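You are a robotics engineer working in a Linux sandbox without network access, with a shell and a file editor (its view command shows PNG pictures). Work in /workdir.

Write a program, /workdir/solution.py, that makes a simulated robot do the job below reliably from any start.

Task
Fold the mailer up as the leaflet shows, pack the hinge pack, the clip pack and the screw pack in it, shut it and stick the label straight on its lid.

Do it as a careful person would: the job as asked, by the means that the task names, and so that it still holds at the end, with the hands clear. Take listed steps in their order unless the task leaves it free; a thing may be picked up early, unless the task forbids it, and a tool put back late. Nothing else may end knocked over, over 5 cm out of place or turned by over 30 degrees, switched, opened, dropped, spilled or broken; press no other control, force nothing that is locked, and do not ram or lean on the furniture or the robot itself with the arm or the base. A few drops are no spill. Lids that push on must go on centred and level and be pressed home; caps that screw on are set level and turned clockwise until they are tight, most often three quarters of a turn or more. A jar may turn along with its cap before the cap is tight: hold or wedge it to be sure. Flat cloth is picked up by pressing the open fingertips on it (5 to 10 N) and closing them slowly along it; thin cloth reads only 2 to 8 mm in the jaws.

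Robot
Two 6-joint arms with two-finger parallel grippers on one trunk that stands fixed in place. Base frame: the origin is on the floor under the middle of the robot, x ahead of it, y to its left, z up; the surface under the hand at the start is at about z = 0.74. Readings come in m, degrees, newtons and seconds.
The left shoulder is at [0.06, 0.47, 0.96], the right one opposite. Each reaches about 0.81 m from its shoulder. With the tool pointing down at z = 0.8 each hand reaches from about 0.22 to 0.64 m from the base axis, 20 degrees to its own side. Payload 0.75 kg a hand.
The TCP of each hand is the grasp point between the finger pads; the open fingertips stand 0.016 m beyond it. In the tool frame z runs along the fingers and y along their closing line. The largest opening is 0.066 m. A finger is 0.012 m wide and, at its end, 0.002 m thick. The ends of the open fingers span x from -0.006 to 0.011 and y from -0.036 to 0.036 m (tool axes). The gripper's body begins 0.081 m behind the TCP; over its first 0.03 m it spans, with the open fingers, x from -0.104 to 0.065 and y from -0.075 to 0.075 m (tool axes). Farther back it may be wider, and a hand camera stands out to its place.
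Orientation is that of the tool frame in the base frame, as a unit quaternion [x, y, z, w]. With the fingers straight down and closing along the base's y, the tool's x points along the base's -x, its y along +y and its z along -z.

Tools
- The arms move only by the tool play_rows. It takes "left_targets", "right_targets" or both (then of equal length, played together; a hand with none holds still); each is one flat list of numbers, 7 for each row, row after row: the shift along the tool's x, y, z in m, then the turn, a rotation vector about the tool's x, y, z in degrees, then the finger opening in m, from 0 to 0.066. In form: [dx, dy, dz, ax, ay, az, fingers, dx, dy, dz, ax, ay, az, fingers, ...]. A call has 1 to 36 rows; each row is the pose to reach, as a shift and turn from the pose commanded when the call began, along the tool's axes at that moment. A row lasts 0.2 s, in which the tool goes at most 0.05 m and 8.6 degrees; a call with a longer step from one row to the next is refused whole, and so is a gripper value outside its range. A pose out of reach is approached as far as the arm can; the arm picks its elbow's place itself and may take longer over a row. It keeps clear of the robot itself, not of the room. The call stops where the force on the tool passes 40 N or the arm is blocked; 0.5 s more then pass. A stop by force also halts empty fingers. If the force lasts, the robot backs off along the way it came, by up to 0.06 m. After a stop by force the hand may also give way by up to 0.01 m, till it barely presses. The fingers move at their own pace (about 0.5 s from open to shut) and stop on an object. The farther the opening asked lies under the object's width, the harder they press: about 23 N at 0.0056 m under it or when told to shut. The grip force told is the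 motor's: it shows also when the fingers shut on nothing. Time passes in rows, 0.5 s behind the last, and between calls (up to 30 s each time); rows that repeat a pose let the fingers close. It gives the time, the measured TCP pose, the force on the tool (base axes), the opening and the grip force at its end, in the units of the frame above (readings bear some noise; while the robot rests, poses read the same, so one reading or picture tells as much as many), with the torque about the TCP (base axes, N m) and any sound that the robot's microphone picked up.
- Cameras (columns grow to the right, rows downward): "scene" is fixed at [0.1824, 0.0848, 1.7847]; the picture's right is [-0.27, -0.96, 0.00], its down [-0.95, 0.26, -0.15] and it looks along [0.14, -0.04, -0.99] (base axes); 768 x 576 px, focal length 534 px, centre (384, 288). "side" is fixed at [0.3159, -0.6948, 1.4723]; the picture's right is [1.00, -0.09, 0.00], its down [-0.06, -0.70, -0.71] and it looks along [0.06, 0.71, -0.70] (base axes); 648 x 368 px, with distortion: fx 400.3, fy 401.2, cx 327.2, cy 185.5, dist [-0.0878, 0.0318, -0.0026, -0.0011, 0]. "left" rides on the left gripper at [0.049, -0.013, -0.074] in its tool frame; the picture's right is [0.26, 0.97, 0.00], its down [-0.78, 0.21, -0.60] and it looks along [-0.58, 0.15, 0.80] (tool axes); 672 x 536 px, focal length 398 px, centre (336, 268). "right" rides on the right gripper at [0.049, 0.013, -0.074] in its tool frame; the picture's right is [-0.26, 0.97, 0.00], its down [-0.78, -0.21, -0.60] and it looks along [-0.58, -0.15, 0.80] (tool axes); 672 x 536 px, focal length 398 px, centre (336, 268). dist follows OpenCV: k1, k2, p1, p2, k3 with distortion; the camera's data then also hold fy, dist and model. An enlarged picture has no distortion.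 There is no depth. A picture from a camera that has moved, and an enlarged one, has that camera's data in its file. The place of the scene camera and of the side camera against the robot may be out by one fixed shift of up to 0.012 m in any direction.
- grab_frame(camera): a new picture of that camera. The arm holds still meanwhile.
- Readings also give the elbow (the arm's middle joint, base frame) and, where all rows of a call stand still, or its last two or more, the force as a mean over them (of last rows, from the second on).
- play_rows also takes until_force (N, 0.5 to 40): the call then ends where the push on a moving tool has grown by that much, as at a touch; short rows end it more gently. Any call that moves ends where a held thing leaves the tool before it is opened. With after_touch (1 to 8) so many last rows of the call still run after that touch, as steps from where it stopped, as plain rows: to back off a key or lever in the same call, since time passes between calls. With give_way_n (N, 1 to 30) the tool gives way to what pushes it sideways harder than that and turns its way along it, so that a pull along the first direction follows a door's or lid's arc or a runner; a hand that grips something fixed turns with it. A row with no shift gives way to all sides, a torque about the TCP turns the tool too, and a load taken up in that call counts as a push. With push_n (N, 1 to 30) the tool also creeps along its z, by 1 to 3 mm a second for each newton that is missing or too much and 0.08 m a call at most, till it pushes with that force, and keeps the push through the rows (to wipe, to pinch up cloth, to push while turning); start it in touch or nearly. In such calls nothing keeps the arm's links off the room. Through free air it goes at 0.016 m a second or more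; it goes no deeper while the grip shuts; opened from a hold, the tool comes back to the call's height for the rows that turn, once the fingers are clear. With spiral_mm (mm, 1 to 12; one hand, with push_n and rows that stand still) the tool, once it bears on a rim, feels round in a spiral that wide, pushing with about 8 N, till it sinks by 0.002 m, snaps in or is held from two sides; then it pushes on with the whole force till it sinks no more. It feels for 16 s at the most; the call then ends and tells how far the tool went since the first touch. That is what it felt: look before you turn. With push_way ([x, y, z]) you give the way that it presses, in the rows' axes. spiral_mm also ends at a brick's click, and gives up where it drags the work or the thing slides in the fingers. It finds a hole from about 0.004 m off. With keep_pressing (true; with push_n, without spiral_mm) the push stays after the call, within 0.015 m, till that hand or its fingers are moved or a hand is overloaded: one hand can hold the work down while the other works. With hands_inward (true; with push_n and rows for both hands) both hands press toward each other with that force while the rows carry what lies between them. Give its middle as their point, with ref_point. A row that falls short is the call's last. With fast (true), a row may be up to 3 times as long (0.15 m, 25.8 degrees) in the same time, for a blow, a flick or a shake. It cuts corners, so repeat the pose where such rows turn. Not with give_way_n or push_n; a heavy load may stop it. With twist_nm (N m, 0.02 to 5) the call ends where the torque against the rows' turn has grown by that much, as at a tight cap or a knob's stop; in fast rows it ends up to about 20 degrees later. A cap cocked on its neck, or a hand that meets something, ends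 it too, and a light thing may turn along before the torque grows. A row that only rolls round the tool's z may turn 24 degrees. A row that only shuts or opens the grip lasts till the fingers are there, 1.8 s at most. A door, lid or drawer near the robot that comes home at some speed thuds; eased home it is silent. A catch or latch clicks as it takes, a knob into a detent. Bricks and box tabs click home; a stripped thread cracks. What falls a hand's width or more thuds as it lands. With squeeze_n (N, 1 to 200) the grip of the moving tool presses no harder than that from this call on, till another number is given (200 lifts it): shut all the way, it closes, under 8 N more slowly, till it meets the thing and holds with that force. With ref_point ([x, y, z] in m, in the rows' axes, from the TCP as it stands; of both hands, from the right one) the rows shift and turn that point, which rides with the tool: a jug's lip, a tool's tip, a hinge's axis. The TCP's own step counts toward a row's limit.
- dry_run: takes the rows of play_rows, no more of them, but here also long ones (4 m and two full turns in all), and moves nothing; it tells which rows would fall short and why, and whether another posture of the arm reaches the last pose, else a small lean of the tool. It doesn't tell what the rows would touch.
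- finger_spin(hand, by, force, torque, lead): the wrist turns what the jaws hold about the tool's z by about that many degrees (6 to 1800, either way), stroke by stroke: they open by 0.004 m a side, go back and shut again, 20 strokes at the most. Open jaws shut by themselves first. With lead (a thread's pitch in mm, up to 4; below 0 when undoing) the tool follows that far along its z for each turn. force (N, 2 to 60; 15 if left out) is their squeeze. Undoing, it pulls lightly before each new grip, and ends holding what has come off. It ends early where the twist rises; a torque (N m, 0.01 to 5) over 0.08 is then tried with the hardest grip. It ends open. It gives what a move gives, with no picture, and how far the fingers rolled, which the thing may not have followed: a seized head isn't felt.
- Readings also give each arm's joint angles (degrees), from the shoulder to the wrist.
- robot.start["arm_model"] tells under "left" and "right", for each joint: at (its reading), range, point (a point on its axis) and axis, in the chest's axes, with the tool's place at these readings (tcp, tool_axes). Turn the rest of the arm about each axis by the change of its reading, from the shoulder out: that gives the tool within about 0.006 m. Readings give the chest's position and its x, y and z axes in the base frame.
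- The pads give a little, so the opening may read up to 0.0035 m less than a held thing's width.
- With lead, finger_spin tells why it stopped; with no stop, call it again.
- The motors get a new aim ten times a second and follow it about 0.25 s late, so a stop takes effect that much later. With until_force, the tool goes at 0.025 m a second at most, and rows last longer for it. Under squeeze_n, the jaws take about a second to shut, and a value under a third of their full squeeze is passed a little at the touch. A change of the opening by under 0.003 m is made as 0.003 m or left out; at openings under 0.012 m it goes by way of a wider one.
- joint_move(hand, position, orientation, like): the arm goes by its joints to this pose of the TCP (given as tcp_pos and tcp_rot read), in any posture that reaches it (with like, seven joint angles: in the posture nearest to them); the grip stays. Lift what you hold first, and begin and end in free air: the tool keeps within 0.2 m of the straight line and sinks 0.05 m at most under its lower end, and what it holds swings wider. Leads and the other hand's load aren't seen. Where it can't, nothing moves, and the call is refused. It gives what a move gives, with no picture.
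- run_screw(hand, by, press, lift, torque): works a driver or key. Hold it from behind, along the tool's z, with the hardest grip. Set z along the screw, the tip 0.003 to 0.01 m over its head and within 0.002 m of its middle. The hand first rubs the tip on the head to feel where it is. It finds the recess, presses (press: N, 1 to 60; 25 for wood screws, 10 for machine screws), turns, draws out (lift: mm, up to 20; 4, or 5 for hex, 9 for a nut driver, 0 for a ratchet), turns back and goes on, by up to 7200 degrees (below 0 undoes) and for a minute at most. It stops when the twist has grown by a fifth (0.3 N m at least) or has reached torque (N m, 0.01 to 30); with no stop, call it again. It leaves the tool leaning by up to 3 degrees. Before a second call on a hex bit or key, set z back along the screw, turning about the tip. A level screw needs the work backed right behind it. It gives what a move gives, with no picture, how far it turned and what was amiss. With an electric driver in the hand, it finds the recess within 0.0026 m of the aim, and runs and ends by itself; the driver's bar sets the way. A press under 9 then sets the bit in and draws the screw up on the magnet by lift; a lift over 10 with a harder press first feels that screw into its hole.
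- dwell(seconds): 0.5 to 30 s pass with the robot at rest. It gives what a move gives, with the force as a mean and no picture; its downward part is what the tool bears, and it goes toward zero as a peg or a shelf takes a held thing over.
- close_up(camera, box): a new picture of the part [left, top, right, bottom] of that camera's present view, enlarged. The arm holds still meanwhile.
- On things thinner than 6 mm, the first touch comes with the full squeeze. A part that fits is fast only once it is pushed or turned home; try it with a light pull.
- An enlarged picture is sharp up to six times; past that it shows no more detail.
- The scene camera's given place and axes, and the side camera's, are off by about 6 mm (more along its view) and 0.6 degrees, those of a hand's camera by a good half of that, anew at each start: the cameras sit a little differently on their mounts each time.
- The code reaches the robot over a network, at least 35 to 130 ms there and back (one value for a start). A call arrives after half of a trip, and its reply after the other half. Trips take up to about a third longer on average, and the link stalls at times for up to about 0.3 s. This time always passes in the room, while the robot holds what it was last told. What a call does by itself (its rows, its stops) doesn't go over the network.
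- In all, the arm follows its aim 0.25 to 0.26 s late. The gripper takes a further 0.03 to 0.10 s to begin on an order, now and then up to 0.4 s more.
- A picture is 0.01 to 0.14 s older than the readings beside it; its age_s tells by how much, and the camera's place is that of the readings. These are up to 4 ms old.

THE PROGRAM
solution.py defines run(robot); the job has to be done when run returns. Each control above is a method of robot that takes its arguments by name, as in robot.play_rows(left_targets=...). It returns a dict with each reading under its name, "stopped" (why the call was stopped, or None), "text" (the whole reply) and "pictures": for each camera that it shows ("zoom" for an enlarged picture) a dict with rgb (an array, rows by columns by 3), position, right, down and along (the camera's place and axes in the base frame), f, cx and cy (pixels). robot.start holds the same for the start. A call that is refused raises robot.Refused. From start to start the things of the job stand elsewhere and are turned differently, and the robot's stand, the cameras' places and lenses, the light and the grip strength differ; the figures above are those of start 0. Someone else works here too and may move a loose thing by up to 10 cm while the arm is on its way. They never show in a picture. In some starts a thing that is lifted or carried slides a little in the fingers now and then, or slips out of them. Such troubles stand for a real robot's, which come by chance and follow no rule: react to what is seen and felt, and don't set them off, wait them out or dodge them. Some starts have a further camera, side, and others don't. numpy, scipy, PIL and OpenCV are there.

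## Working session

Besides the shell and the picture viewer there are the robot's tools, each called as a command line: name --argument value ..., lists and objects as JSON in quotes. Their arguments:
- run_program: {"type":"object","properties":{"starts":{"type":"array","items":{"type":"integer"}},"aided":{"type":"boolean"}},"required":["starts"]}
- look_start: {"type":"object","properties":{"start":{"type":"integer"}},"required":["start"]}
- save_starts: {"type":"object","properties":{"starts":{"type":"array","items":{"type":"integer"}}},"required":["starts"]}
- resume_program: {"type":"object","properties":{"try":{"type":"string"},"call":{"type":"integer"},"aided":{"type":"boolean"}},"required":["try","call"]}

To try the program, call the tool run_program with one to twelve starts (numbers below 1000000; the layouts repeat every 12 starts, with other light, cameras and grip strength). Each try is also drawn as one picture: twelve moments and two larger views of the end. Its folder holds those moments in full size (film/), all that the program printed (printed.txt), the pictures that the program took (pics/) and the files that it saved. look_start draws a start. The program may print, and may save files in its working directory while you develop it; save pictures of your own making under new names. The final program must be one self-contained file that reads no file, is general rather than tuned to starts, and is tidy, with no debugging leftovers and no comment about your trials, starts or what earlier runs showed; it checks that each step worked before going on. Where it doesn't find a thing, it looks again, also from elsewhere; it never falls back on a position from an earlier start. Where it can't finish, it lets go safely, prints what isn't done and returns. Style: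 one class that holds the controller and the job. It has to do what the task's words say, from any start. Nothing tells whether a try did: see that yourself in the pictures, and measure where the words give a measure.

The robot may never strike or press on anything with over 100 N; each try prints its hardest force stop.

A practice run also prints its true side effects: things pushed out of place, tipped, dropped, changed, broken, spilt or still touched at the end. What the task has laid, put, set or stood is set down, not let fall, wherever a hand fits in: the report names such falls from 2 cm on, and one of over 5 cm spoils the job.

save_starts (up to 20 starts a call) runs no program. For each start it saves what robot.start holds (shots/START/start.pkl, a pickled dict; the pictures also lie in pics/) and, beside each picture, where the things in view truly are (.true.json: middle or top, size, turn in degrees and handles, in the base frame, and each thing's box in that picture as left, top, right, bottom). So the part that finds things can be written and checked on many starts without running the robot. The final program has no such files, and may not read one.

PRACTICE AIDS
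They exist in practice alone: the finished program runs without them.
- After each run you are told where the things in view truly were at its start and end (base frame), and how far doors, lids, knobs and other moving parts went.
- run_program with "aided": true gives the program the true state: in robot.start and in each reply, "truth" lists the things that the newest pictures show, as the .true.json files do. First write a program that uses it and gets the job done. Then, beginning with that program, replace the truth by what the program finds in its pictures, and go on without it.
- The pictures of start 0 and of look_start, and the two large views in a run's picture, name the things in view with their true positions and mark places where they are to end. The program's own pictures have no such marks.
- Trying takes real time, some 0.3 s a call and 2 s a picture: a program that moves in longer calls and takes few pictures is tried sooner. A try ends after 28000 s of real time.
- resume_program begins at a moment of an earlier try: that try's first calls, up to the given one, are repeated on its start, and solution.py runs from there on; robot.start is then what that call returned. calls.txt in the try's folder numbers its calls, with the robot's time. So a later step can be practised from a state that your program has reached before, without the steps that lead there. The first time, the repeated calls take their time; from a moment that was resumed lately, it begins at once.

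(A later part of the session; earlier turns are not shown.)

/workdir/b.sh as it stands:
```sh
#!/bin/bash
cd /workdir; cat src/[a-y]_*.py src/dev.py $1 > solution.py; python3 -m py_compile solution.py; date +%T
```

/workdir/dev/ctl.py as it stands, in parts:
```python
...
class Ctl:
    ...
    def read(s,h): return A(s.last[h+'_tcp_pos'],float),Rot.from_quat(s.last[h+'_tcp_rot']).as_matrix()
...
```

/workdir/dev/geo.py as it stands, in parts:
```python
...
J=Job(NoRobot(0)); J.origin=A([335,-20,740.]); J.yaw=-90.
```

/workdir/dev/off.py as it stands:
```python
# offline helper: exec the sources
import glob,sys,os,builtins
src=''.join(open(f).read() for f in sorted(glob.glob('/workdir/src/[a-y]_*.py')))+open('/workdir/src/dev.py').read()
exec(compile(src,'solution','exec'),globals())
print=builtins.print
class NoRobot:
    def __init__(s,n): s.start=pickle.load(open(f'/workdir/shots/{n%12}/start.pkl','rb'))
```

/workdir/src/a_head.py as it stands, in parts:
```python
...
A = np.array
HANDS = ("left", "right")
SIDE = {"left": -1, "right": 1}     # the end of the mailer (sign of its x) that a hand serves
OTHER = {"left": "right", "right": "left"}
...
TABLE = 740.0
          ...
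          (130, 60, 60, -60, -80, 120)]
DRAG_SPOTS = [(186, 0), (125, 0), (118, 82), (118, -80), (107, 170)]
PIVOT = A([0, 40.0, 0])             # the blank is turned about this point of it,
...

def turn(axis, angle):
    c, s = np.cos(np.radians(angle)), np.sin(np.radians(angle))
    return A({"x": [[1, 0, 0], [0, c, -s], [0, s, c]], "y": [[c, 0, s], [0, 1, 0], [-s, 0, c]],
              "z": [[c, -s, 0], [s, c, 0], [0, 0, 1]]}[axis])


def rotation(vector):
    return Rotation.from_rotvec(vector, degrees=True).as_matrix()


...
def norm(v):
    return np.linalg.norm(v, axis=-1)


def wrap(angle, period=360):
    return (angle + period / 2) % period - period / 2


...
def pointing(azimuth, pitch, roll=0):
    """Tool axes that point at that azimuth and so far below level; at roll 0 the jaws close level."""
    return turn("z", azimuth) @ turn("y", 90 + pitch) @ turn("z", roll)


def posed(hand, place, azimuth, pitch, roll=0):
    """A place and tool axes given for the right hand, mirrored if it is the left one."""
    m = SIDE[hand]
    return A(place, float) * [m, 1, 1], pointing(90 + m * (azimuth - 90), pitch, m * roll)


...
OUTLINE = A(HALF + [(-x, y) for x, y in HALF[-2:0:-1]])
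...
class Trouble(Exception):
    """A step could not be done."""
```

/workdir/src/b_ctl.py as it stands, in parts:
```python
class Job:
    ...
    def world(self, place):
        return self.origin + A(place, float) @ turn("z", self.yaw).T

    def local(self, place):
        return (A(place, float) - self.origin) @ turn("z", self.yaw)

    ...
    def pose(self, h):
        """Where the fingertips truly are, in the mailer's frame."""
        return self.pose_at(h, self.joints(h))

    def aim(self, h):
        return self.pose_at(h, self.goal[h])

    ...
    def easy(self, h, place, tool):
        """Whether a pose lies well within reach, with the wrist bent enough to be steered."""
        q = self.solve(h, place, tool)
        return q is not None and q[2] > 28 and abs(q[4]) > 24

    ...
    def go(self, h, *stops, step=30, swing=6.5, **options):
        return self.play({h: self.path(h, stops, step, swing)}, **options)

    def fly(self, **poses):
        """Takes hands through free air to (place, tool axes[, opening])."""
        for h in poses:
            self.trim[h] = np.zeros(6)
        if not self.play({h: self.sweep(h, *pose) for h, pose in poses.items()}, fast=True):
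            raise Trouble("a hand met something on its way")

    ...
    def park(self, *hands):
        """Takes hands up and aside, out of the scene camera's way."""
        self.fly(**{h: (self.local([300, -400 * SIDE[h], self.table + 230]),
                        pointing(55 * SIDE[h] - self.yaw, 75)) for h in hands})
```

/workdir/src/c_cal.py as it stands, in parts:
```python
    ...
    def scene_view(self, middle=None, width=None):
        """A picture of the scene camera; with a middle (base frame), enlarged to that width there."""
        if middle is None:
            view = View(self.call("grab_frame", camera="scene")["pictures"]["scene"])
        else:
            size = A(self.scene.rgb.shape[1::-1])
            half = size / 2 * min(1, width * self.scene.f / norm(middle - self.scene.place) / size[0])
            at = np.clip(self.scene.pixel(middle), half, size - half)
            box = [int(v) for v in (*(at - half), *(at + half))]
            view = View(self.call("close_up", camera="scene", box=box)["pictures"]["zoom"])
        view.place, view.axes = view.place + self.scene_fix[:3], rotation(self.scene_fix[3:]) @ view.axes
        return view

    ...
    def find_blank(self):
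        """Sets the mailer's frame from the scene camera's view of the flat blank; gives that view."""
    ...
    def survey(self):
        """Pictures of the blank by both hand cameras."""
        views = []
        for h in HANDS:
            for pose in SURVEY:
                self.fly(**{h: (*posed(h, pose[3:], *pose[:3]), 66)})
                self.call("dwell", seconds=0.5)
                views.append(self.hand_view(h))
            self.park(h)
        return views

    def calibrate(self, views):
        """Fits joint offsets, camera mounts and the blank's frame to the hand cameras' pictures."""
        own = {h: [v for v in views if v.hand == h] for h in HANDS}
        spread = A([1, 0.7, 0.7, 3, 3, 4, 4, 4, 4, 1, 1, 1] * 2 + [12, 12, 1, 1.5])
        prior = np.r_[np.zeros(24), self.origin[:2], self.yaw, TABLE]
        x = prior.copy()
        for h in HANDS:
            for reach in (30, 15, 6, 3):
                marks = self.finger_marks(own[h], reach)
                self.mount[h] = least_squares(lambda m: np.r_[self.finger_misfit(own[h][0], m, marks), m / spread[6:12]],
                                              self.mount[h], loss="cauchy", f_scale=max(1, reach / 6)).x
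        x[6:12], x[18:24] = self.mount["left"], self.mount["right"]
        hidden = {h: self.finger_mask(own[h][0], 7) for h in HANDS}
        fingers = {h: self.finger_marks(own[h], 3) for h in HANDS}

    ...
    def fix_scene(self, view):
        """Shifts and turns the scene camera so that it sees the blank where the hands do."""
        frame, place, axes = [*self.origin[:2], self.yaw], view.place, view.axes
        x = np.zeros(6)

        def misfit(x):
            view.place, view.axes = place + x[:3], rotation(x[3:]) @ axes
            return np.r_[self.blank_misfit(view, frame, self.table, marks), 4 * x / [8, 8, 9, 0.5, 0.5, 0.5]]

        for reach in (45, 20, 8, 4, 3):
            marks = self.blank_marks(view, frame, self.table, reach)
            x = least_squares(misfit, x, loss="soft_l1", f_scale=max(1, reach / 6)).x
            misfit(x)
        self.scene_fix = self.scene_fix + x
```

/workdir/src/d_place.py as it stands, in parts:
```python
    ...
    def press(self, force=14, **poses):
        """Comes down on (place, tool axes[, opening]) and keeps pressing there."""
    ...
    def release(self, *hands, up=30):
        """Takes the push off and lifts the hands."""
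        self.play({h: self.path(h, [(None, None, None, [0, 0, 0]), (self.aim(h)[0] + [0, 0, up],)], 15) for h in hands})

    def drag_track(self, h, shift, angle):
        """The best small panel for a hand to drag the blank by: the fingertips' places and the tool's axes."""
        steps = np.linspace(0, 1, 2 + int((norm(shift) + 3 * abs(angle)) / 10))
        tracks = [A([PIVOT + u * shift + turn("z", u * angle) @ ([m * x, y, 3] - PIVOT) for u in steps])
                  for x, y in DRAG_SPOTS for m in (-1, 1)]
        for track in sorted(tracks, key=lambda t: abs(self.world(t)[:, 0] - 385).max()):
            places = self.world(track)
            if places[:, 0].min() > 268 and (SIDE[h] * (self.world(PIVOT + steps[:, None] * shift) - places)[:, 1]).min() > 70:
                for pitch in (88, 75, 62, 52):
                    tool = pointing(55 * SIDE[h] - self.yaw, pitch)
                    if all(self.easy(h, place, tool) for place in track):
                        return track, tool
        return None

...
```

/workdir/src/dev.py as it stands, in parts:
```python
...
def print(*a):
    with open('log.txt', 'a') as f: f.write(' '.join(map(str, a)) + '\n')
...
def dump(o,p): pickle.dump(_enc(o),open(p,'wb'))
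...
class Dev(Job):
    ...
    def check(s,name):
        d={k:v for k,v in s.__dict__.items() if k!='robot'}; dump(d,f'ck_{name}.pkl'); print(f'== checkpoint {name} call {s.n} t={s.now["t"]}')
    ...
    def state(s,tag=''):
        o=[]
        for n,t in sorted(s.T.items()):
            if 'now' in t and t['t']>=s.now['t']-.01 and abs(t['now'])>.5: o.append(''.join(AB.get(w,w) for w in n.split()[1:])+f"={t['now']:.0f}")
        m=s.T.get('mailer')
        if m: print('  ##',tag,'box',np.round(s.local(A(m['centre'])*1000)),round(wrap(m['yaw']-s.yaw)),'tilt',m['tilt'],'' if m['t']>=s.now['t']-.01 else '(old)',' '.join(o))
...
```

View /workdir/tmp/a.png

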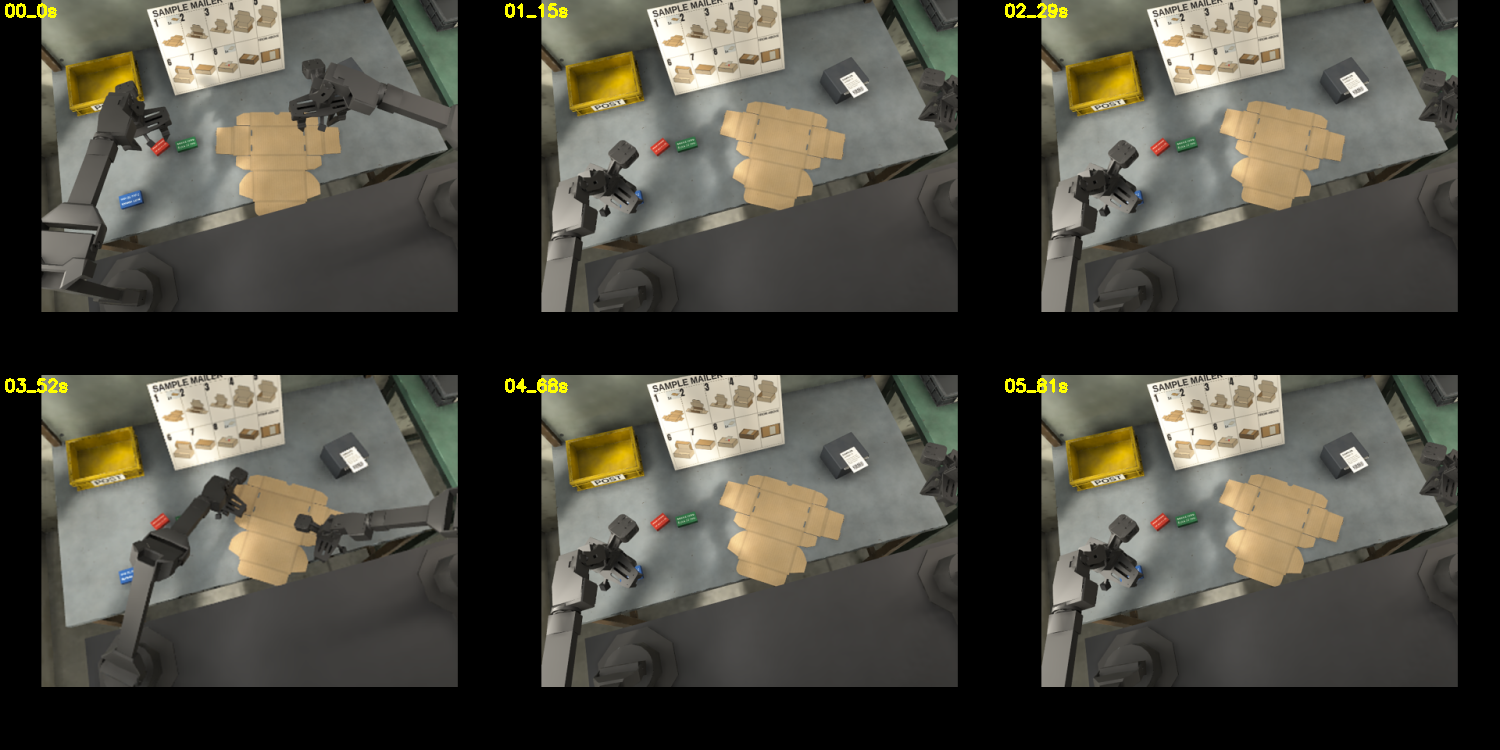

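```bash
cd /workdir; python3 - <<'E'
s=open('src/d_place.py').read()
a=s.index("    def drag_track")
s=s[:a]+'''    def fingertip_for(self, h, track, pitches):
        """The steepest tool axes with which a hand follows these places over the table, or None."""
        if self.world(track)[:, 0].min() < 266:
            return None
        tools = (pointing(55 * SIDE[h] - self.yaw, pitch) for pitch in pitches)
        return next((tool for tool in tools if all(self.easy(h, place, tool) for place in track[::3])), None)

    def swivels(self):
        """Turns of the blank about points of it, the best for bringing it home first."""
        pins = A([complex(x, y) for x in range(-180, 181, 20) for y in range(-80, 241, 20)
                  if cv2.pointPolygonTest(OUTLINE.astype(np.float32), (x, y), True) > 14])
        goal, rest = complex(*self.local([*HOME, self.table])[:2]), wrap(-90 - self.yaw)
        angles = np.r_[np.arange(-60, 61, 2), np.clip(rest, -60, 60)]
        pin, angle = (v.ravel() for v in np.meshgrid(pins, angles[abs(angles) > 0.9]))
        first, second = np.exp(1j * np.radians(angle)), np.exp(1j * np.radians(rest - angle))
        gap = (goal - pin * (1 - first)) / first
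        miss = abs(gap[:, None] - pins * (1 - second[:, None])).min(1)
        cost = miss + 0.25 * abs(angle) + 0.3 * abs(rest - angle) + 0.2 * abs(gap) + 8 * (abs(rest - angle) > 2)
        for part in (0.5, 1):
            edge = pin[:, None] + (OUTLINE @ [1, 1j] - pin[:, None]) * np.exp(1j * np.radians(part * angle))[:, None]
            edge = complex(*self.origin[:2]) + edge * np.exp(1j * np.radians(self.yaw))
            cost += np.max([edge.real - 606, 125 - edge.real, -255 - edge.imag, edge.imag - 280], (0, 2)).clip(0)
        return [(A([pin[k].real, pin[k].imag, 0]), angle[k]) for k in np.argsort(cost)[:1500]]

    def plan_swivel(self):
        """The hand that pins the blank with its pose, and the hand that pushes an edge with its track."""
        for pin, angle in self.swivels():
            for x, y, way in sorted(PUSH_SPOTS + [(-x, y, 180 - way) for x, y, way in PUSH_SPOTS],
                                    key=lambda s: -norm(pin[:2] - s[:2])):
                arm, outward = [x, y, 0] - pin, turn("z", way)[:, 0]
                if norm(arm) < 150 or np.sign(angle) * np.cross(outward, arm)[2] < 0.85 * norm(arm):
                    continue
                steps = np.linspace(0, angle, 2 + int(abs(angle) * norm(arm) / 700))
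                track = A([pin + arm + 18 * outward] + [pin + turn("z", u) @ (arm + 3 * outward) for u in steps])
                beside = self.world(track)[:, 1] - self.world(pin)[1]
                pusher = "left" if beside.mean() > 0 else "right"
                if (SIDE[pusher] * beside).max() < -40:
                    tools = (self.fingertip_for(OTHER[pusher], pin[None], (80, 68, 55)),
                             self.fingertip_for(pusher, track, (88, 76)))
                    if all(tool is not None for tool in tools):
                        return OTHER[pusher], (pin + [0, 0, 3], tools[0]), pusher, track, tools[1]
        raise Trouble("the blank is out of reach")

    def swivel(self):
        pinner, pin, pusher, track, tool = self.plan_swivel()
        self.press(5, **{pinner: pin, pusher: (track[0], tool)})
        self.go(pusher, *[(self.aim(pusher)[0] + place - track[0],) for place in (*track[1:], track[-3])], step=12)
        self.release(*HANDS)
        self.park(*HANDS)

    def at_home(self):
        return norm(self.origin[:2] - HOME) < 9 and abs(wrap(self.yaw + 90)) < 3

    def get_ready(self):
        """Calibrates hands and cameras on the flat blank and brings it before the robot, lid away."""
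        self.park(*HANDS)
        self.find_blank()
        for _ in range(5):
            before, at_home = self.world(OUTLINE @ np.eye(2, 3)), self.at_home()
            views = self.survey()
            view = self.find_blank()
            if norm(self.world(OUTLINE @ np.eye(2, 3)) - before).max() > 3:
                continue
            good = self.calibrate(views)
            self.fix_scene(view)
            if good and at_home:
                return
            for _ in range(10):
                if self.at_home():
                    break
                self.swivel()
                self.find_blank()
        raise Trouble("the blank could not be placed and measured")
'''
open('src/d_place.py','w').write(s)
s=open('src/a_head.py').read()
a=s.index("DRAG_SPOTS"); b=s.index("\n\n\ndef turn")
s=s[:a]+'''HOME = A([338, -15.0])              # where the middle of the mailer's floor is brought
# Places on the right half of the blank's edge that a fingertip can push, with their outward direction.
PUSH_SPOTS = [(188, 50, 90), (188, -50, -90), (212.7, 0, 0), (145, 78, 0), (145, -78, 0), (60, -109, -90),
              (132.7, 172, 0), (82, 231, 0), (35, 260.5, 90), (112, 197.5, 71)]'''+s[b:]
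open('src/a_head.py','w').write(s)
s=open('src/c_cal.py').read()
s=s.replace("""                self.fly(**{h: (*posed(h, pose[3:], *pose[:3]), 66)})
""","""                place, tool = posed(h, pose[3:], *pose[:3])
                self.fly(**{h: (self.local([*HOME, TABLE] + turn("z", -90) @ place), turn("z", -90 - self.yaw) @ tool, 66)})
""")
s=s.replace("""        view.place, view.axes = view.place + self.scene_fix[:3], rotation(self.scene_fix[3:]) @ view.axes
""","""        view.told = view.place, view.axes
        view.place, view.axes = view.place + self.scene_fix[:3], rotation(self.scene_fix[3:]) @ view.axes
""")
s=s.replace("""        frame, place, axes = [*self.origin[:2], self.yaw], view.place, view.axes
        x = np.zeros(6)
""","""        frame, (place, axes), x = [*self.origin[:2], self.yaw], view.told, self.scene_fix
""").replace("self.scene_fix = self.scene_fix + x","self.scene_fix = x")
s=s.replace("""        x = prior.copy()
""","""        x = np.r_[self.zero["left"], np.zeros(6), self.zero["right"], prior[18:]]
""")
open('src/c_cal.py','w').write(s)
E
cat > dev/chk2.py <<'E'
exec(open('/workdir/dev/geo.py').read())
import json
rng=np.random.default_rng(1)
cases=[(317,55,-78),(362,25,-60),(425,-42,75),(445,52,132),(354,-72,-92),(510,-100,60),(380,110,-113),(310,-110,-57),(400,110,90),(338,-30,-90),(350,-15,-90),(338,-15,-85),(480,0,-90),(300,200,-90),(330,-170,-90)]
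for x,y,yaw in cases:
    J.origin=A([x,y,740.]); J.yaw=yaw; out=[]; t=time.time()
    for k in range(10):
        if J.at_home(): break
        try: pinner,pin,pusher,track,tool=J.plan_swivel()
        except Trouble: out.append('FAIL'); break
        p=pin[0]*[1,1,0]; a=wrap(np.degrees(np.angle(complex(*(track[-1]-p)[:2])/complex(*(track[1]-p)[:2]))))+rng.normal()*.7
        J.origin=J.world(p-turn('z',a)@p); J.yaw=wrap(J.yaw+a); E=J.world(OUTLINE@np.eye(2,3))
        out.append(f'{a:.0f}@{p[0]:.0f},{p[1]:.0f}{pusher[0]}[{E[:,0].max():.0f},{E[:,1].min():.0f}]')
    print((x,y,yaw),out,J.origin[:2].round(),round(J.yaw),round(time.time()-t,1))
E
python3 dev/chk2.py
```

```text
(317, 55, -78) ['18@40,200l[586,-217]', '-31@20,-20l[603,-233]'] [341. -16.] -91 0.3
(362, 25, -60) ['-28@-80,-60r[596,-230]'] [333. -13.] -88 0.1
(425, -42, 75) ['-35@160,-20r[544,-154]', '-37@-80,20l[574,-146]', '-16@60,60r[561,-145]', '-56@0,20l[594,-219]', '-20@20,-40l[599,-231]'] [337. -15.] -89 0.6
(445, 52, 132) ['-26@120,80l[550,-223]', '26@-80,60l[550,-226]', '8@0,0r[566,-243]', '8@0,20r[575,-254]', '-3@0,20r[573,-251]', '2@0,20r[575,-253]', '2@0,20r[576,-255]', '-2@0,20r[575,-254]', '2@0,20r[577,-256]', '-2@0,20r[575,-253]'] [369.   2.] 148 1.1
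(354, -72, -92) ['-23@-100,180r[596,-208]', '26@-20,40r[599,-230]'] [337. -14.] -89 0.2
(510, -100, 60) ['-60@180,20r[618,-63]', '-48@-100,40l[579,-206]', '-39@0,0l[603,-233]'] [340. -15.] -87 0.5
(380, 110, -113) ['43@60,180l[599,-236]', '-20@20,20l[599,-228]'] [338. -12.] -90 0.2
(310, -110, -57) ['-59@40,140r[604,-182]', '26@-20,100l[601,-231]'] [340. -15.] -90 0.2
(400, 110, 90) ['-52@0,120l[551,-153]', '-22@-60,60l[561,-150]', '-18@0,0l[560,-128]', '3@-20,-80l[555,-126]', '-3@-20,-60l[558,-126]', '2@0,-20l[557,-125]', '-1@0,-20l[557,-124]', '-2@0,-20l[558,-127]', '2@0,-20l[557,-126]', '-2@0,-20l[558,-127]'] [341. -15.] -2 1.4
(338, -30, -90) ['-3@-40,240r[600,-234]', '2@-40,-40r[599,-232]'] [338. -15.] -91 0.2
(350, -15, -90) ['-2@-180,-20r[606,-232]'] [344. -16.] -92 0.1
(338, -15, -85) ['-6@0,0r[599,-231]'] [338. -15.] -91 0.1
(480, 0, -90) ['42@180,-20l[595,-223]', '-40@-20,40r[595,-228]'] [333. -12.] -89 0.3
(300, 200, -90) ['59@100,180l[513,-156]', '-50@20,-40l[602,-241]', '-8@20,40l[599,-233]'] [337. -16.] -89 0.5
(330, -170, -90) ['-60@-100,180r[544,-222]', '58@-20,40l[593,-224]', '4@-40,120l[595,-233]'] [333. -16.] -88 0.3
```

```bash
cd /workdir; python3 - <<'E'
s=open('src/d_place.py').read()
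s=s.replace("norm(arm) < 150 or","norm(arm) < 100 or").replace("0.85 * norm(arm)","0.78 * norm(arm)").replace("(88, 76))","(88, 76, 64))")
s=s.replace("+ 8 * (abs(rest - angle) > 2)\n","+ 8 * (abs(rest - angle) > 2)\n        cost += 0.4 * (min(40, abs(rest)) - angle * np.sign(rest)).clip(0) * (abs(rest) > 40)\n")
s=s.replace("125 - edge.real","105 - edge.real")
open('src/d_place.py','w').write(s)
s=open('src/a_head.py').read()
s=s.replace("(112, 197.5, 71)]","(112, 197.5, 71), (132, -98.6, -61),\n              (85, -109, -90)]")
open('src/a_head.py','w').write(s)
s=open('dev/chk2.py').read()
s=s.replace("for x,y,yaw in cases:","cases=cases[:9]+[(rng.uniform(400,500),rng.uniform(-110,110),rng.uniform(55,135)) for _ in range(14)]\nfor x,y,yaw in cases:").replace("print((x,y,yaw)","print((round(x),round(y),round(yaw))")
open('dev/chk2.py','w').write(s)
E
python3 dev/chk2.py
```

```text
(317, 55, -78) ['20@20,180l[589,-211]', '-30@0,-20l[598,-231]'] [336. -14.] -89 0.4
(362, 25, -60) ['-29@-80,-60r[594,-231]'] [332. -14.] -89 0.1
(425, -42, 75) ['-42@120,40r[543,-171]', '-36@0,0l[556,-128]', '-46@60,40r[572,-151]', '-42@-20,-60l[594,-221]', '2@-60,200l[596,-229]'] [335. -13.] -89 1.2
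(445, 52, 132) ['45@0,160r[553,-159]', '58@-120,40l[602,-236]', '35@20,0r[600,-230]'] [340. -14.] -90 0.6
(354, -72, -92) ['-21@-100,180r[597,-213]', '22@-20,40r[599,-231]'] [336. -15.] -92 0.2
(510, -100, 60) ['-59@140,40r[622,-110]', '-61@-40,60l[591,-214]', '-27@0,-20l[599,-231]'] [336. -14.] -87 0.5
(380, 110, -113) ['42@60,180l[599,-234]', '-19@20,0l[600,-232]'] [339. -16.] -90 0.2
(310, -110, -57) ['-42@80,180r[606,-190]', '10@-20,240l[601,-230]'] [340. -13.] -89 0.2
(400, 110, 90) ['-52@0,120l[551,-154]', '-41@-20,0l[576,-111]', '-55@-20,20l[588,-209]', '-32@0,-20l[598,-231]'] [337. -15.] -89 0.5
(451, 99, 67) ['-54@-20,180l[554,-148]', '-28@40,-40l[573,-134]', '-57@-40,0l[596,-246]', '-17@40,40l[599,-230]'] [339. -15.] -90 0.9
(495, -41, 89) ['-44@160,0r[570,-179]', '-41@-20,20l[596,-129]', '-50@20,80r[556,-160]', '-45@0,-60l[599,-231]'] [337. -15.] -91 0.6
(483, -20, 99) ['49@-60,100l[602,-233]', '28@0,160r[540,-218]', '55@-80,20l[578,-252]', '38@0,-20r[601,-233]'] [339. -16.] -92 0.7
(403, 56, 98) ['41@-120,-40l[535,-250]', '34@60,20r[564,-238]', '60@-40,60l[554,-253]', '37@-40,-40r[600,-233]'] [338. -17.] -91 0.7
(433, 63, 79) ['-48@0,100l[594,-157]', '-29@-20,20l[597,-128]', '-59@-20,40l[590,-220]', '-31@0,0l[599,-232]'] [336. -15.] -88 0.8
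(445, -81, 87) ['-54@140,-40r[557,-145]', '-36@-20,0l[574,-113]', '-48@-40,0l[586,-224]', '-38@0,20l[600,-233]'] [338. -16.] -88 0.5
(420, -52, 115) ['40@20,160r[565,-228]', '27@-60,-20l[572,-256]', '-2@20,80l[574,-255]', '2@40,0r[575,-255]', '60@0,20r[601,-214]', '31@0,20r[602,-231]'] [339. -14.] -87 3.1
(428, -3, 133) ['42@0,160r[541,-218]', '54@-80,20l[577,-252]', '40@0,-20r[600,-231]'] [340. -15.] -90 0.3
(496, 49, 98) ['55@-140,40l[582,-258]', '28@40,0r[591,-239]', '50@-20,60r[581,-237]', '39@0,0r[597,-230]'] [336. -14.] -90 0.6
(428, -75, 133) ['52@60,140r[551,-245]', '48@-40,60l[553,-254]', '39@-40,-40r[601,-233]'] [339. -16.] -88 0.7
(452, -85, 105) ['58@0,160r[561,-240]', '31@0,-40r[583,-240]', '45@-20,60r[595,-224]', '31@0,0r[599,-229]'] [338. -13.] -89 0.6
(478, 25, 128) ['50@0,160r[574,-177]', '60@-80,80l[580,-236]', '32@-20,-20r[599,-230]'] [338. -14.] -90 0.7
(404, 6, 92) ['50@-80,20l[533,-255]', '35@60,20r[556,-235]', '48@-40,60l[534,-253]', '44@-40,-20l[599,-234]'] [337. -17.] -92 0.6
(406, 31, 123) ['51@-20,20r[601,-240]', '56@-20,80l[565,-245]', '37@-20,-20r[599,-231]'] [337. -14.] -92 0.3
```

```bash
cd /workdir; cat > dev/e7.py <<'E'
def main(robot):
    j=Dev(robot); fb=j.find_blank; cal=j.calibrate; k=[0]
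    def f():
        v=fb(); print('blank',j.origin,round(j.yaw,1)); j.state('scene'); return v
    def c(views):
        k[0]+=1; dump((views,j.origin,j.yaw,j.T),f'views{k[0]}.pkl'); ok=cal(views); j.state('cal')
        print(ok,j.zero,j.table); print([(len(e),round(float(np.median(e)),2)) for e in j.fit_error if len(e)]); return ok
    j.find_blank=f; j.calibrate=c
    j.get_ready(); del j.find_blank,j.calibrate; j.check('cal')
E
./b.sh dev/e7.py
```

```text
05:57:14
```

run_program --starts '[5,4,0]' --aided true

```text
start 5: the program ran to its end; ended at 10 s after 10 calls; force stops 0; side effects: none; picture: runs/017_start5/film.png
truly, at the start (base frame, m): mailer middle [0.425, -0.042, 0.741], turned 75.0 degrees; hinge pack middle [0.348, 0.477, 0.748], turned 92.0 degrees; mailer inside top [0.421, -0.041, 0.743], turned 75.0 degrees; clip pack middle [0.49, 0.266, 0.748], turned -87.0 degrees; screw pack middle [0.505, 0.356, 0.748], turned -62.0 degrees; label middle [0.528, -0.341, 0.815], turned -76.0 degrees; mailer left back ear middle [0.317, -0.136, 0.741], turned to 0.0 degrees (shut 90.0, open 0.0); mailer back wall middle [0.346, -0.021, 0.741], turned to -0.0 degrees (shut 90.0, open 0.0); mailer left outer wall middle [0.393, -0.164, 0.741], turned to -0.0 degrees (shut 90.0, open 0.0); mailer left lid wing middle [0.241, -0.104, 0.741], turned to 0.0 degrees (shut 90.0, open 0.0); mailer left wall top middle [0.385, -0.194, 0.741], turned to 0.0 degrees (shut 90.0, open 0.0); mailer lid middle [0.269, 0.0, 0.741], turned to -0.0 degrees (shut 90.0, open 0.0); mailer left inner wall middle [0.377, -0.223, 0.741], turned to 0.0 degrees (shut 90.0, open 0.0); mailer right inner wall middle [0.474, 0.139, 0.741], turned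 to 0.0 degrees (shut 90.0, open 0.0); mailer left front ear middle [0.472, -0.177, 0.741], turned to -0.0 degrees (shut 90.0, open 0.0); mailer front wall middle [0.504, -0.063, 0.741], turned to 0.0 degrees (shut 90.0, open 0.0)
truly, at the end (base frame, m): mailer middle [0.425, -0.042, 0.741], turned 75.0 degrees; hinge pack middle [0.348, 0.477, 0.748], turned 92.0 degrees; mailer inside top [0.421, -0.041, 0.743], turned 75.0 degrees; clip pack middle [0.49, 0.266, 0.748], turned -87.0 degrees; screw pack middle [0.505, 0.356, 0.748], turned -62.0 degrees; label middle [0.528, -0.341, 0.815], turned -76.0 degrees; mailer back wall middle [0.346, -0.021, 0.741], turned to -0.0 degrees (shut 90.0, open 0.0); mailer lid middle [0.269, 0.0, 0.741], turned to -0.0 degrees (shut 90.0, open 0.0); mailer right back ear middle [0.378, 0.093, 0.741], turned to 0.0 degrees (shut 90.0, open 0.0); mailer right lid wing middle [0.296, 0.103, 0.741], turned to 0.0 degrees (shut 90.0, open 0.0); mailer right outer wall middle [0.458, 0.08, 0.741], turned to -0.0 degrees (shut 90.0, open 0.0); mailer left back ear middle [0.317, -0.136, 0.741], turned to 0.0 degrees (shut 90.0, open 0.0); mailer left lid wing middle [0.241, -0.104, 0.741], turned to 0.0 degrees (shut 90.0, open 0.0); mailer tuck flap middle [0.196, 0.019, 0.741], turned to -0.0 degrees (shut 90.0, open 0.0); mailer right wall top middle [0.466, 0.109, 0.741], turned to 0.0 degrees (shut 90.0, open 0.0); mailer front wall middle [0.504, -0.063, 0.741], turned to 0.0 degrees (shut 90.0, open 0.0)
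truly, parts that move: mailer left back ear turns from 90 (shut) to 0 (open) degrees: 0 at the start, 0 to 0 on the way, 0 at the end; mailer back wall turns from 90 (shut) to 0 (open) degrees: -0 at the start, -0 to -0 on the way, -0 at the end; mailer left outer wall turns from 90 (shut) to 0 (open) degrees: -0 at the start, -0 to -0 on the way, -0 at the end; mailer left lid wing turns from 90 (shut) to 0 (open) degrees: 0 at the start, 0 to 0 on the way, 0 at the end; mailer left wall top turns from 90 (shut) to 0 (open) degrees: 0 at the start, 0 to 0 on the way, 0 at the end; mailer lid turns from 90 (shut) to 0 (open) degrees: -0 at the start, -0 to -0 on the way, -0 at the end; mailer left inner wall turns from 90 (shut) to 0 (open) degrees: 0 at the start, 0 to 0 on the way, 0 at the end; mailer right inner wall turns from 90 (shut) to 0 (open) degrees: 0 at the start, 0 to 0 on the way, 0 at the end

start 4: the program ran to its end; ended at 287 s after 187 calls; force stops 0; side effects: none; picture: runs/017_start4/film.png
truly, at the start (base frame, m): mailer middle [0.445, 0.052, 0.741], turned 132.0 degrees; hinge pack middle [0.326, 0.297, 0.748], turned 48.0 degrees; mailer inside top [0.442, 0.049, 0.743], turned 132.0 degrees; clip pack middle [0.466, 0.257, 0.748], turned -32.0 degrees; screw pack middle [0.52, 0.369, 0.748], turned -151.0 degrees; label middle [0.499, -0.4, 0.815], turned -89.0 degrees; mailer right inner wall middle [0.32, 0.191, 0.741], turned to 0.0 degrees (shut 90.0, open 0.0); mailer right wall top middle [0.34, 0.169, 0.741], turned to 0.0 degrees (shut 90.0, open 0.0); mailer lid middle [0.324, -0.056, 0.741], turned to -0.0 degrees (shut 90.0, open 0.0); mailer right outer wall middle [0.361, 0.146, 0.741],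 turned to -0.0 degrees (shut 90.0, open 0.0); mailer back wall middle [0.384, -0.002, 0.741], turned to -0.0 degrees (shut 90.0, open 0.0); mailer right front ear middle [0.425, 0.194, 0.741], turned to -0.0 degrees (shut 90.0, open 0.0); mailer left lid wing middle [0.395, -0.136, 0.741], turned to 0.0 degrees (shut 90.0, open 0.0); mailer tuck flap middle [0.268, -0.107, 0.741], turned to -0.0 degrees (shut 90.0, open 0.0); mailer left back ear middle [0.464, -0.09, 0.741], turned to 0.0 degrees (shut 90.0, open 0.0); mailer right lid wing middle [0.252, 0.023, 0.741], turned to 0.0 degrees (shut 90.0, open 0.0)
truly, at the end (base frame, m): mailer middle [0.445, 0.055, 0.742], turned 131.0 degrees; hinge pack middle [0.326, 0.297, 0.748], turned 48.0 degrees; mailer inside top [0.442, 0.052, 0.743], turned 131.0 degrees; clip pack middle [0.466, 0.257, 0.748], turned -32.0 degrees; screw pack middle [0.52, 0.369, 0.748], turned -151.0 degrees; label middle [0.499, -0.4, 0.815], turned -89.0 degrees; mailer left lid wing middle [0.393, -0.133, 0.742], turned to 0.0 degrees (shut 90.0, open 0.0); mailer lid middle [0.323, -0.052, 0.742], turned to 0.0 degrees (shut 90.0, open 0.0); mailer back wall middle [0.383, 0.001, 0.742], turned to -0.0 degrees (shut 90.0, open 0.0); mailer tuck flap middle [0.266, -0.102, 0.742], turned to 0.0 degrees (shut 90.0, open 0.0); mailer left back ear middle [0.463, -0.087, 0.742], turned to 0.0 degrees (shut 90.0, open 0.0); mailer right lid wing middle [0.252, 0.028, 0.742], turned to 0.0 degrees (shut 90.0, open 0.0); mailer right back ear middle [0.306, 0.091, 0.742], turned to 0.0 degrees (shut 90.0, open 0.0); mailer left outer wall middle [0.528, -0.04, 0.742], turned to 0.0 degrees (shut 90.0, open 0.0); mailer right outer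 wall middle [0.361, 0.149, 0.742], turned to 0.0 degrees (shut 90.0, open 0.0); mailer left wall top middle [0.548, -0.063, 0.742], turned to -0.0 degrees (shut 90.0, open 0.0)
truly, parts that move: mailer right inner wall turns from 90 (shut) to 0 (open) degrees: 0 at the start, 0 to 0 on the way, -0 at the end; mailer right wall top turns from 90 (shut) to 0 (open) degrees: 0 at the start, 0 to 0 on the way, -0 at the end; mailer lid turns from 90 (shut) to 0 (open) degrees: -0 at the start, -0 to -0 on the way, 0 at the end; mailer right outer wall turns from 90 (shut) to 0 (open) degrees: -0 at the start, -0 to -0 on the way, 0 at the end; mailer back wall turns from 90 (shut) to 0 (open) degrees: -0 at the start, -0 to -0 on the way, -0 at the end; mailer right front ear turns from 90 (shut) to 0 (open) degrees: -0 at the start, -0 to -0 on the way, 0 at the end; mailer left lid wing turns from 90 (shut) to 0 (open) degrees: 0 at the start, 0 to 0 on the way, 0 at the end; mailer tuck flap turns from 90 (shut) to 0 (open) degrees: -0 at the start, -0 to -0 on the way, 0 at the end

start 0: the program ran to its end; ended at 260 s after 181 calls; force stops 0; side effects: none; picture: runs/017_start0/film.png
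truly, at the start (base frame, m): mailer middle [0.317, 0.055, 0.741], turned -78.0 degrees; hinge pack middle [0.272, 0.342, 0.748], turned -142.0 degrees; mailer inside top [0.321, 0.055, 0.743], turned -78.0 degrees; clip pack middle [0.572, 0.273, 0.748], turned -105.0 degrees; screw pack middle [0.392, 0.307, 0.748], turned 17.0 degrees; label middle [0.462, -0.352, 0.815], turned -79.0 degrees; mailer right outer wall middle [0.343, -0.069, 0.741], turned to -0.0 degrees (shut 90.0, open 0.0); mailer right wall top middle [0.35, -0.099, 0.741], turned to 0.0 degrees (shut 90.0, open 0.0); mailer left back ear middle [0.371, 0.187, 0.741], turned to 0.0 degrees (shut 90.0, open 0.0); mailer right back ear middle [0.42, -0.045, 0.741], turned to 0.0 degrees (shut 90.0, open 0.0); mailer left lid wing middle [0.454, 0.193, 0.741], turned to 0.0 degrees (shut 90.0, open 0.0); mailer right inner wall middle [0.356, -0.128, 0.741], turned to 0.0 degrees (shut 90.0, open 0.0); mailer right front ear middle [0.263, -0.078, 0.741], turned to -0.0 degrees (shut 90.0, open 0.0); mailer left inner wall middle [0.278, 0.238, 0.741], turned to 0.0 degrees (shut 90.0, open 0.0); mailer left wall top middle [0.284, 0.208, 0.741], turned to 0.0 degrees (shut 90.0, open 0.0); mailer left outer wall middle [0.291, 0.178, 0.741], turned to -0.0 degrees (shut 90.0, open 0.0)
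truly, at the end (base frame, m): mailer middle [0.304, 0.038, 0.742], turned -69.0 degrees; hinge pack middle [0.272, 0.342, 0.748], turned -142.0 degrees; mailer inside top [0.308, 0.04, 0.743], turned -69.0 degrees; clip pack middle [0.572, 0.273, 0.748], turned -105.0 degrees; screw pack middle [0.392, 0.307, 0.748], turned 17.0 degrees; label middle [0.462, -0.352, 0.815], turned -79.0 degrees; mailer front wall middle [0.228, 0.009, 0.742], turned to 0.0 degrees (shut 90.0, open 0.0); mailer left lid wing middle [0.418, 0.196, 0.742], turned to 0.0 degrees (shut 90.0, open 0.0); mailer right front ear middle [0.272, -0.101, 0.742], turned to 0.0 degrees (shut 90.0, open 0.0); mailer tuck flap middle [0.526, 0.123, 0.742], turned to -0.0 degrees (shut 90.0, open 0.0); mailer right outer wall middle [0.349, -0.08, 0.742], turned to 0.0 degrees (shut 90.0, open 0.0); mailer lid middle [0.455, 0.096, 0.742], turned to 0.0 degrees (shut 90.0, open 0.0); mailer right wall top middle [0.36, -0.108, 0.742], turned to 0.0 degrees (shut 90.0, open 0.0); mailer back wall middle [0.381, 0.067, 0.742], turned to -0.0 degrees (shut 90.0, open 0.0); mailer left back ear middle [0.337, 0.177, 0.742], turned to 0.0 degrees (shut 90.0, open 0.0); mailer left front ear middle [0.187, 0.12, 0.742], turned to 0.0 degrees (shut 90.0, open 0.0)
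truly, parts that move: mailer right outer wall turns from 90 (shut) to 0 (open) degrees: -0 at the start, -0 to -0 on the way, 0 at the end; mailer right wall top turns from 90 (shut) to 0 (open) degrees: 0 at the start, 0 to 0 on the way, 0 at the end; mailer left back ear turns from 90 (shut) to 0 (open) degrees: 0 at the start, 0 to 0 on the way, 0 at the end; mailer right back ear turns from 90 (shut) to 0 (open) degrees: 0 at the start, 0 to 0 on the way, 0 at the end; mailer left lid wing turns from 90 (shut) to 0 (open) degrees: 0 at the start, 0 to 0 on the way, 0 at the end; mailer right inner wall turns from 90 (shut) to 0 (open) degrees: 0 at the start, 0 to 0 on the way, -0 at the end; mailer right front ear turns from 90 (shut) to 0 (open) degrees: -0 at the start, -0 to -0 on the way, 0 at the end; mailer left inner wall turns from 90 (shut) to 0 (open) degrees: 0 at the start, 0 to 0 on the way, 0 at the end
```

```bash
cd /workdir; for d in runs/017*; do echo $d; head -40 $d/log.txt; done
```

```text
runs/017_start0
blank [311.4   45.73 740.  ] -77.7
  ## scene box [-8.  7.  1.] 0 tilt 0  
blank [311.42  45.73 740.  ] -77.7
  ## scene box [-8.  7.  1.] 0 tilt 0  
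  ## cal box [  0. -10.   2.] 0 tilt 0  
True {'left': array([ 0.77,  0.25,  0.06, -3.7 , -2.02, -4.22]), 'right': array([ 0.12,  0.27, -0.1 ,  0.67, -2.88,  1.16])} 738.9946169209355
[(141, 0.18), (160, 0.23), (112, 1.07), (200, 0.39), (97, 1.59), (245, 0.9), (169, 0.35), (213, 0.43), (257, 0.45), (47, 0.28), (276, 0.47), (188, 0.33), (227, 0.65), (163, 0.15)]
blank [326.48  58.28 738.99] -77.8
  ## scene box [  1. -10.   3.] 0 tilt 0  
blank [326.49  58.54 738.99] -77.9
  ## scene box [  0. -10.   3.] 0 tilt 0  
blank [327.21  60.8  738.99] -78.5
  ## scene box [  1. -10.   3.] 0 tilt 0  
blank [327.14  60.56 738.99] -78.5
  ## scene box [ 1. -9.  3.] -1 tilt 0  
blank [327.15  60.55 738.99] -78.5
  ## scene box [ 1. -9.  3.] -1 tilt 0  
blank [327.4   61.54 738.99] -78.7
  ## scene box [  1. -10.   3.] 0 tilt 0  
blank [327.2   60.34 738.99] -78.4
  ## scene box [  1. -10.   3.] -1 tilt 0  
blank [327.2   60.34 738.99] -78.4
  ## scene box [  1. -10.   3.] -1 tilt 0  
blank [327.19  60.32 738.99] -78.4
  ## scene box [  1. -10.   2.] -1 tilt 0  
blank [327.25  60.47 738.99] -78.4
  ## scene box [  1. -10.   3.] -1 tilt 0  
blank [327.24  60.48 738.99] -78.4
  ## scene box [  1. -10.   3.] -1 tilt 0  
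  ## cal box [  0. -10.   3.] -1 tilt 0  
True {'left': array([ 0.73,  0.33, -0.02, -3.73, -2.  , -4.41]), 'right': array([ 0.1 ,  0.27, -0.12,  0.65, -2.89,  1.11])} 738.7234311773592
[(142, 0.29), (158, 0.22), (122, 1.23), (207, 0.38), (99, 0.94), (224, 0.89), (201, 0.26), (202, 0.38), (256, 0.58), (72, 0.31), (277, 0.43), (185, 0.41), (227, 0.64), (175, 0.28)]
blank [327.73  54.82 738.72] -77.0
  ## scene box [  1. -10.   3.] 0 tilt 0  
blank [314.19  41.01 738.72] -68.7
  ## scene box [ -1. -11.   3.] 0 tilt 0  
Traceback (most recent call last):
  File "solution.py", line 746, in run
    try: main(robot)
         ~~~~^^^^^^^
runs/017_start4
blank [456.83  59.67 740.  ] 132.1
  ## scene box [ 2. 14.  1.] 0 tilt 0  
blank [456.84  59.66 740.  ] 132.1
  ## scene box [ 2. 14.  1.] 0 tilt 0  
  ## cal box [ 2. -6.  0.] 1 tilt 0  
True {'left': array([-0.22, -0.16, -0.14,  2.39, -0.32, -2.08]), 'right': array([ 0.2 ,  0.1 , -0.12, -2.16,  1.73,  2.86])} 740.9356140760481
[(167, 0.24), (200, 0.29), (120, 0.41), (266, 0.55), (146, 0.68), (247, 0.7), (205, 0.63), (191, 0.39), (230, 0.44), (148, 0.18), (264, 0.42), (178, 0.43), (194, 0.4), (209, 0.38)]
blank [442.14  46.81 740.94] 131.4
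  ## scene box [ 2. -6.  1.] 1 tilt 0  
blank [442.16  46.77 740.94] 131.4
  ## scene box [ 2. -6.  1.] 1 tilt 0  
blank [442.13  46.8  740.94] 131.4
  ## scene box [ 2. -6.  1.] 1 tilt 0  
blank [442.23  47.06 740.94] 131.3
  ## scene box [ 2. -5.  1.] 1 tilt 0  
blank [442.25  47.26 740.94] 131.3
  ## scene box [ 2. -6.  1.] 1 tilt 0  
blank [442.15  47.6  740.94] 131.2
  ## scene box [ 2. -6.  1.] 1 tilt 0  
blank [442.26  47.94 740.94] 131.2
  ## scene box [ 2. -5.  1.] 1 tilt 0  
blank [442.13  48.35 740.94] 131.1
  ## scene box [ 2. -6.  1.] 1 tilt 0  
blank [442.15  48.32 740.94] 131.1
  ## scene box [ 2. -6.  1.] 1 tilt 0  
blank [442.13  48.61 740.94] 131.0
  ## scene box [ 2. -6.  1.] 0 tilt 0  
blank [442.13  48.62 740.94] 131.0
  ## scene box [ 2. -6.  1.] 0 tilt 0  
  ## cal box [ 3. -6.  1.] 0 tilt 0  
True {'left': array([-0.22, -0.09, -0.22,  2.4 , -0.33, -2.15]), 'right': array([ 0.16,  0.21, -0.22, -2.16,  1.75,  2.9 ])} 740.7985003872543
[(187, 0.23), (200, 0.3), (121, 0.46), (267, 0.49), (155, 0.56), (235, 0.66), (207, 0.48), (186, 0.41), (221, 0.52), (140, 0.17), (291, 0.32), (168, 0.47), (212, 0.28), (216, 0.31)]
blank [442.52  48.8  740.8 ] 130.9
  ## scene box [ 2. -5.  1.] 0 tilt 0  
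blank [442.52  49.   740.8 ] 130.8
  ## scene box [ 3. -6.  1.] 0 tilt 0  
blank [442.51  49.16 740.8 ] 130.8
  ## scene box [ 3. -6.  1.] 0 tilt 0  
TEXT 187 287.3 left hand out of reach, approached as far as the arm can: row 11 (row 11: the arm would meet the other arm; short by 0.016 m and 0.0 degrees)
PLAY FAILED 187 ['left', 'right']
runs/017_start5
blank [432.2  -37.83 740.  ] 75.3
  ## scene box [-6.  6.  1.] 0 tilt 0  
TEXT 10 10.4 left hand out of reach, approached as far as the arm can: row 5 (row 5: the arm can't take that pose from this posture; short by 0.003 m and 3.0 degrees)
PLAY FAILED 10 ['left']
Traceback (most recent call last):
  File "solution.py", line 746, in run
    try: main(robot)
         ~~~~^^^^^^^
  File "solution.py", line 756, in main
    j.get_ready(); del j.find_blank,j.calibrate; j.check('cal')
    ~~~~~~~~~~~^^
  File "solution.py", line 667, in get_ready
    views = self.survey()
  File "solution.py", line 531, in survey
    self.fly(**{h: (self.local([*HOME, TABLE] + turn("z", -90) @ place), turn("z", -90 - self.yaw) @ tool, 66)})
    ~~~~~~~~^^^^^^^^^^^^^^^^^^^^^^^^^^^^^^^^^^^^^^^^^^^^^^^^^^^^^^^^^^^^^^^^^^^^^^^^^^^^^^^^^^^^^^^^^^^^^^^^^^^^
  File "solution.py", line 375, in fly
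    raise Trouble("a hand met something on its way")
<run_path>.Trouble: a hand met something on its way
```

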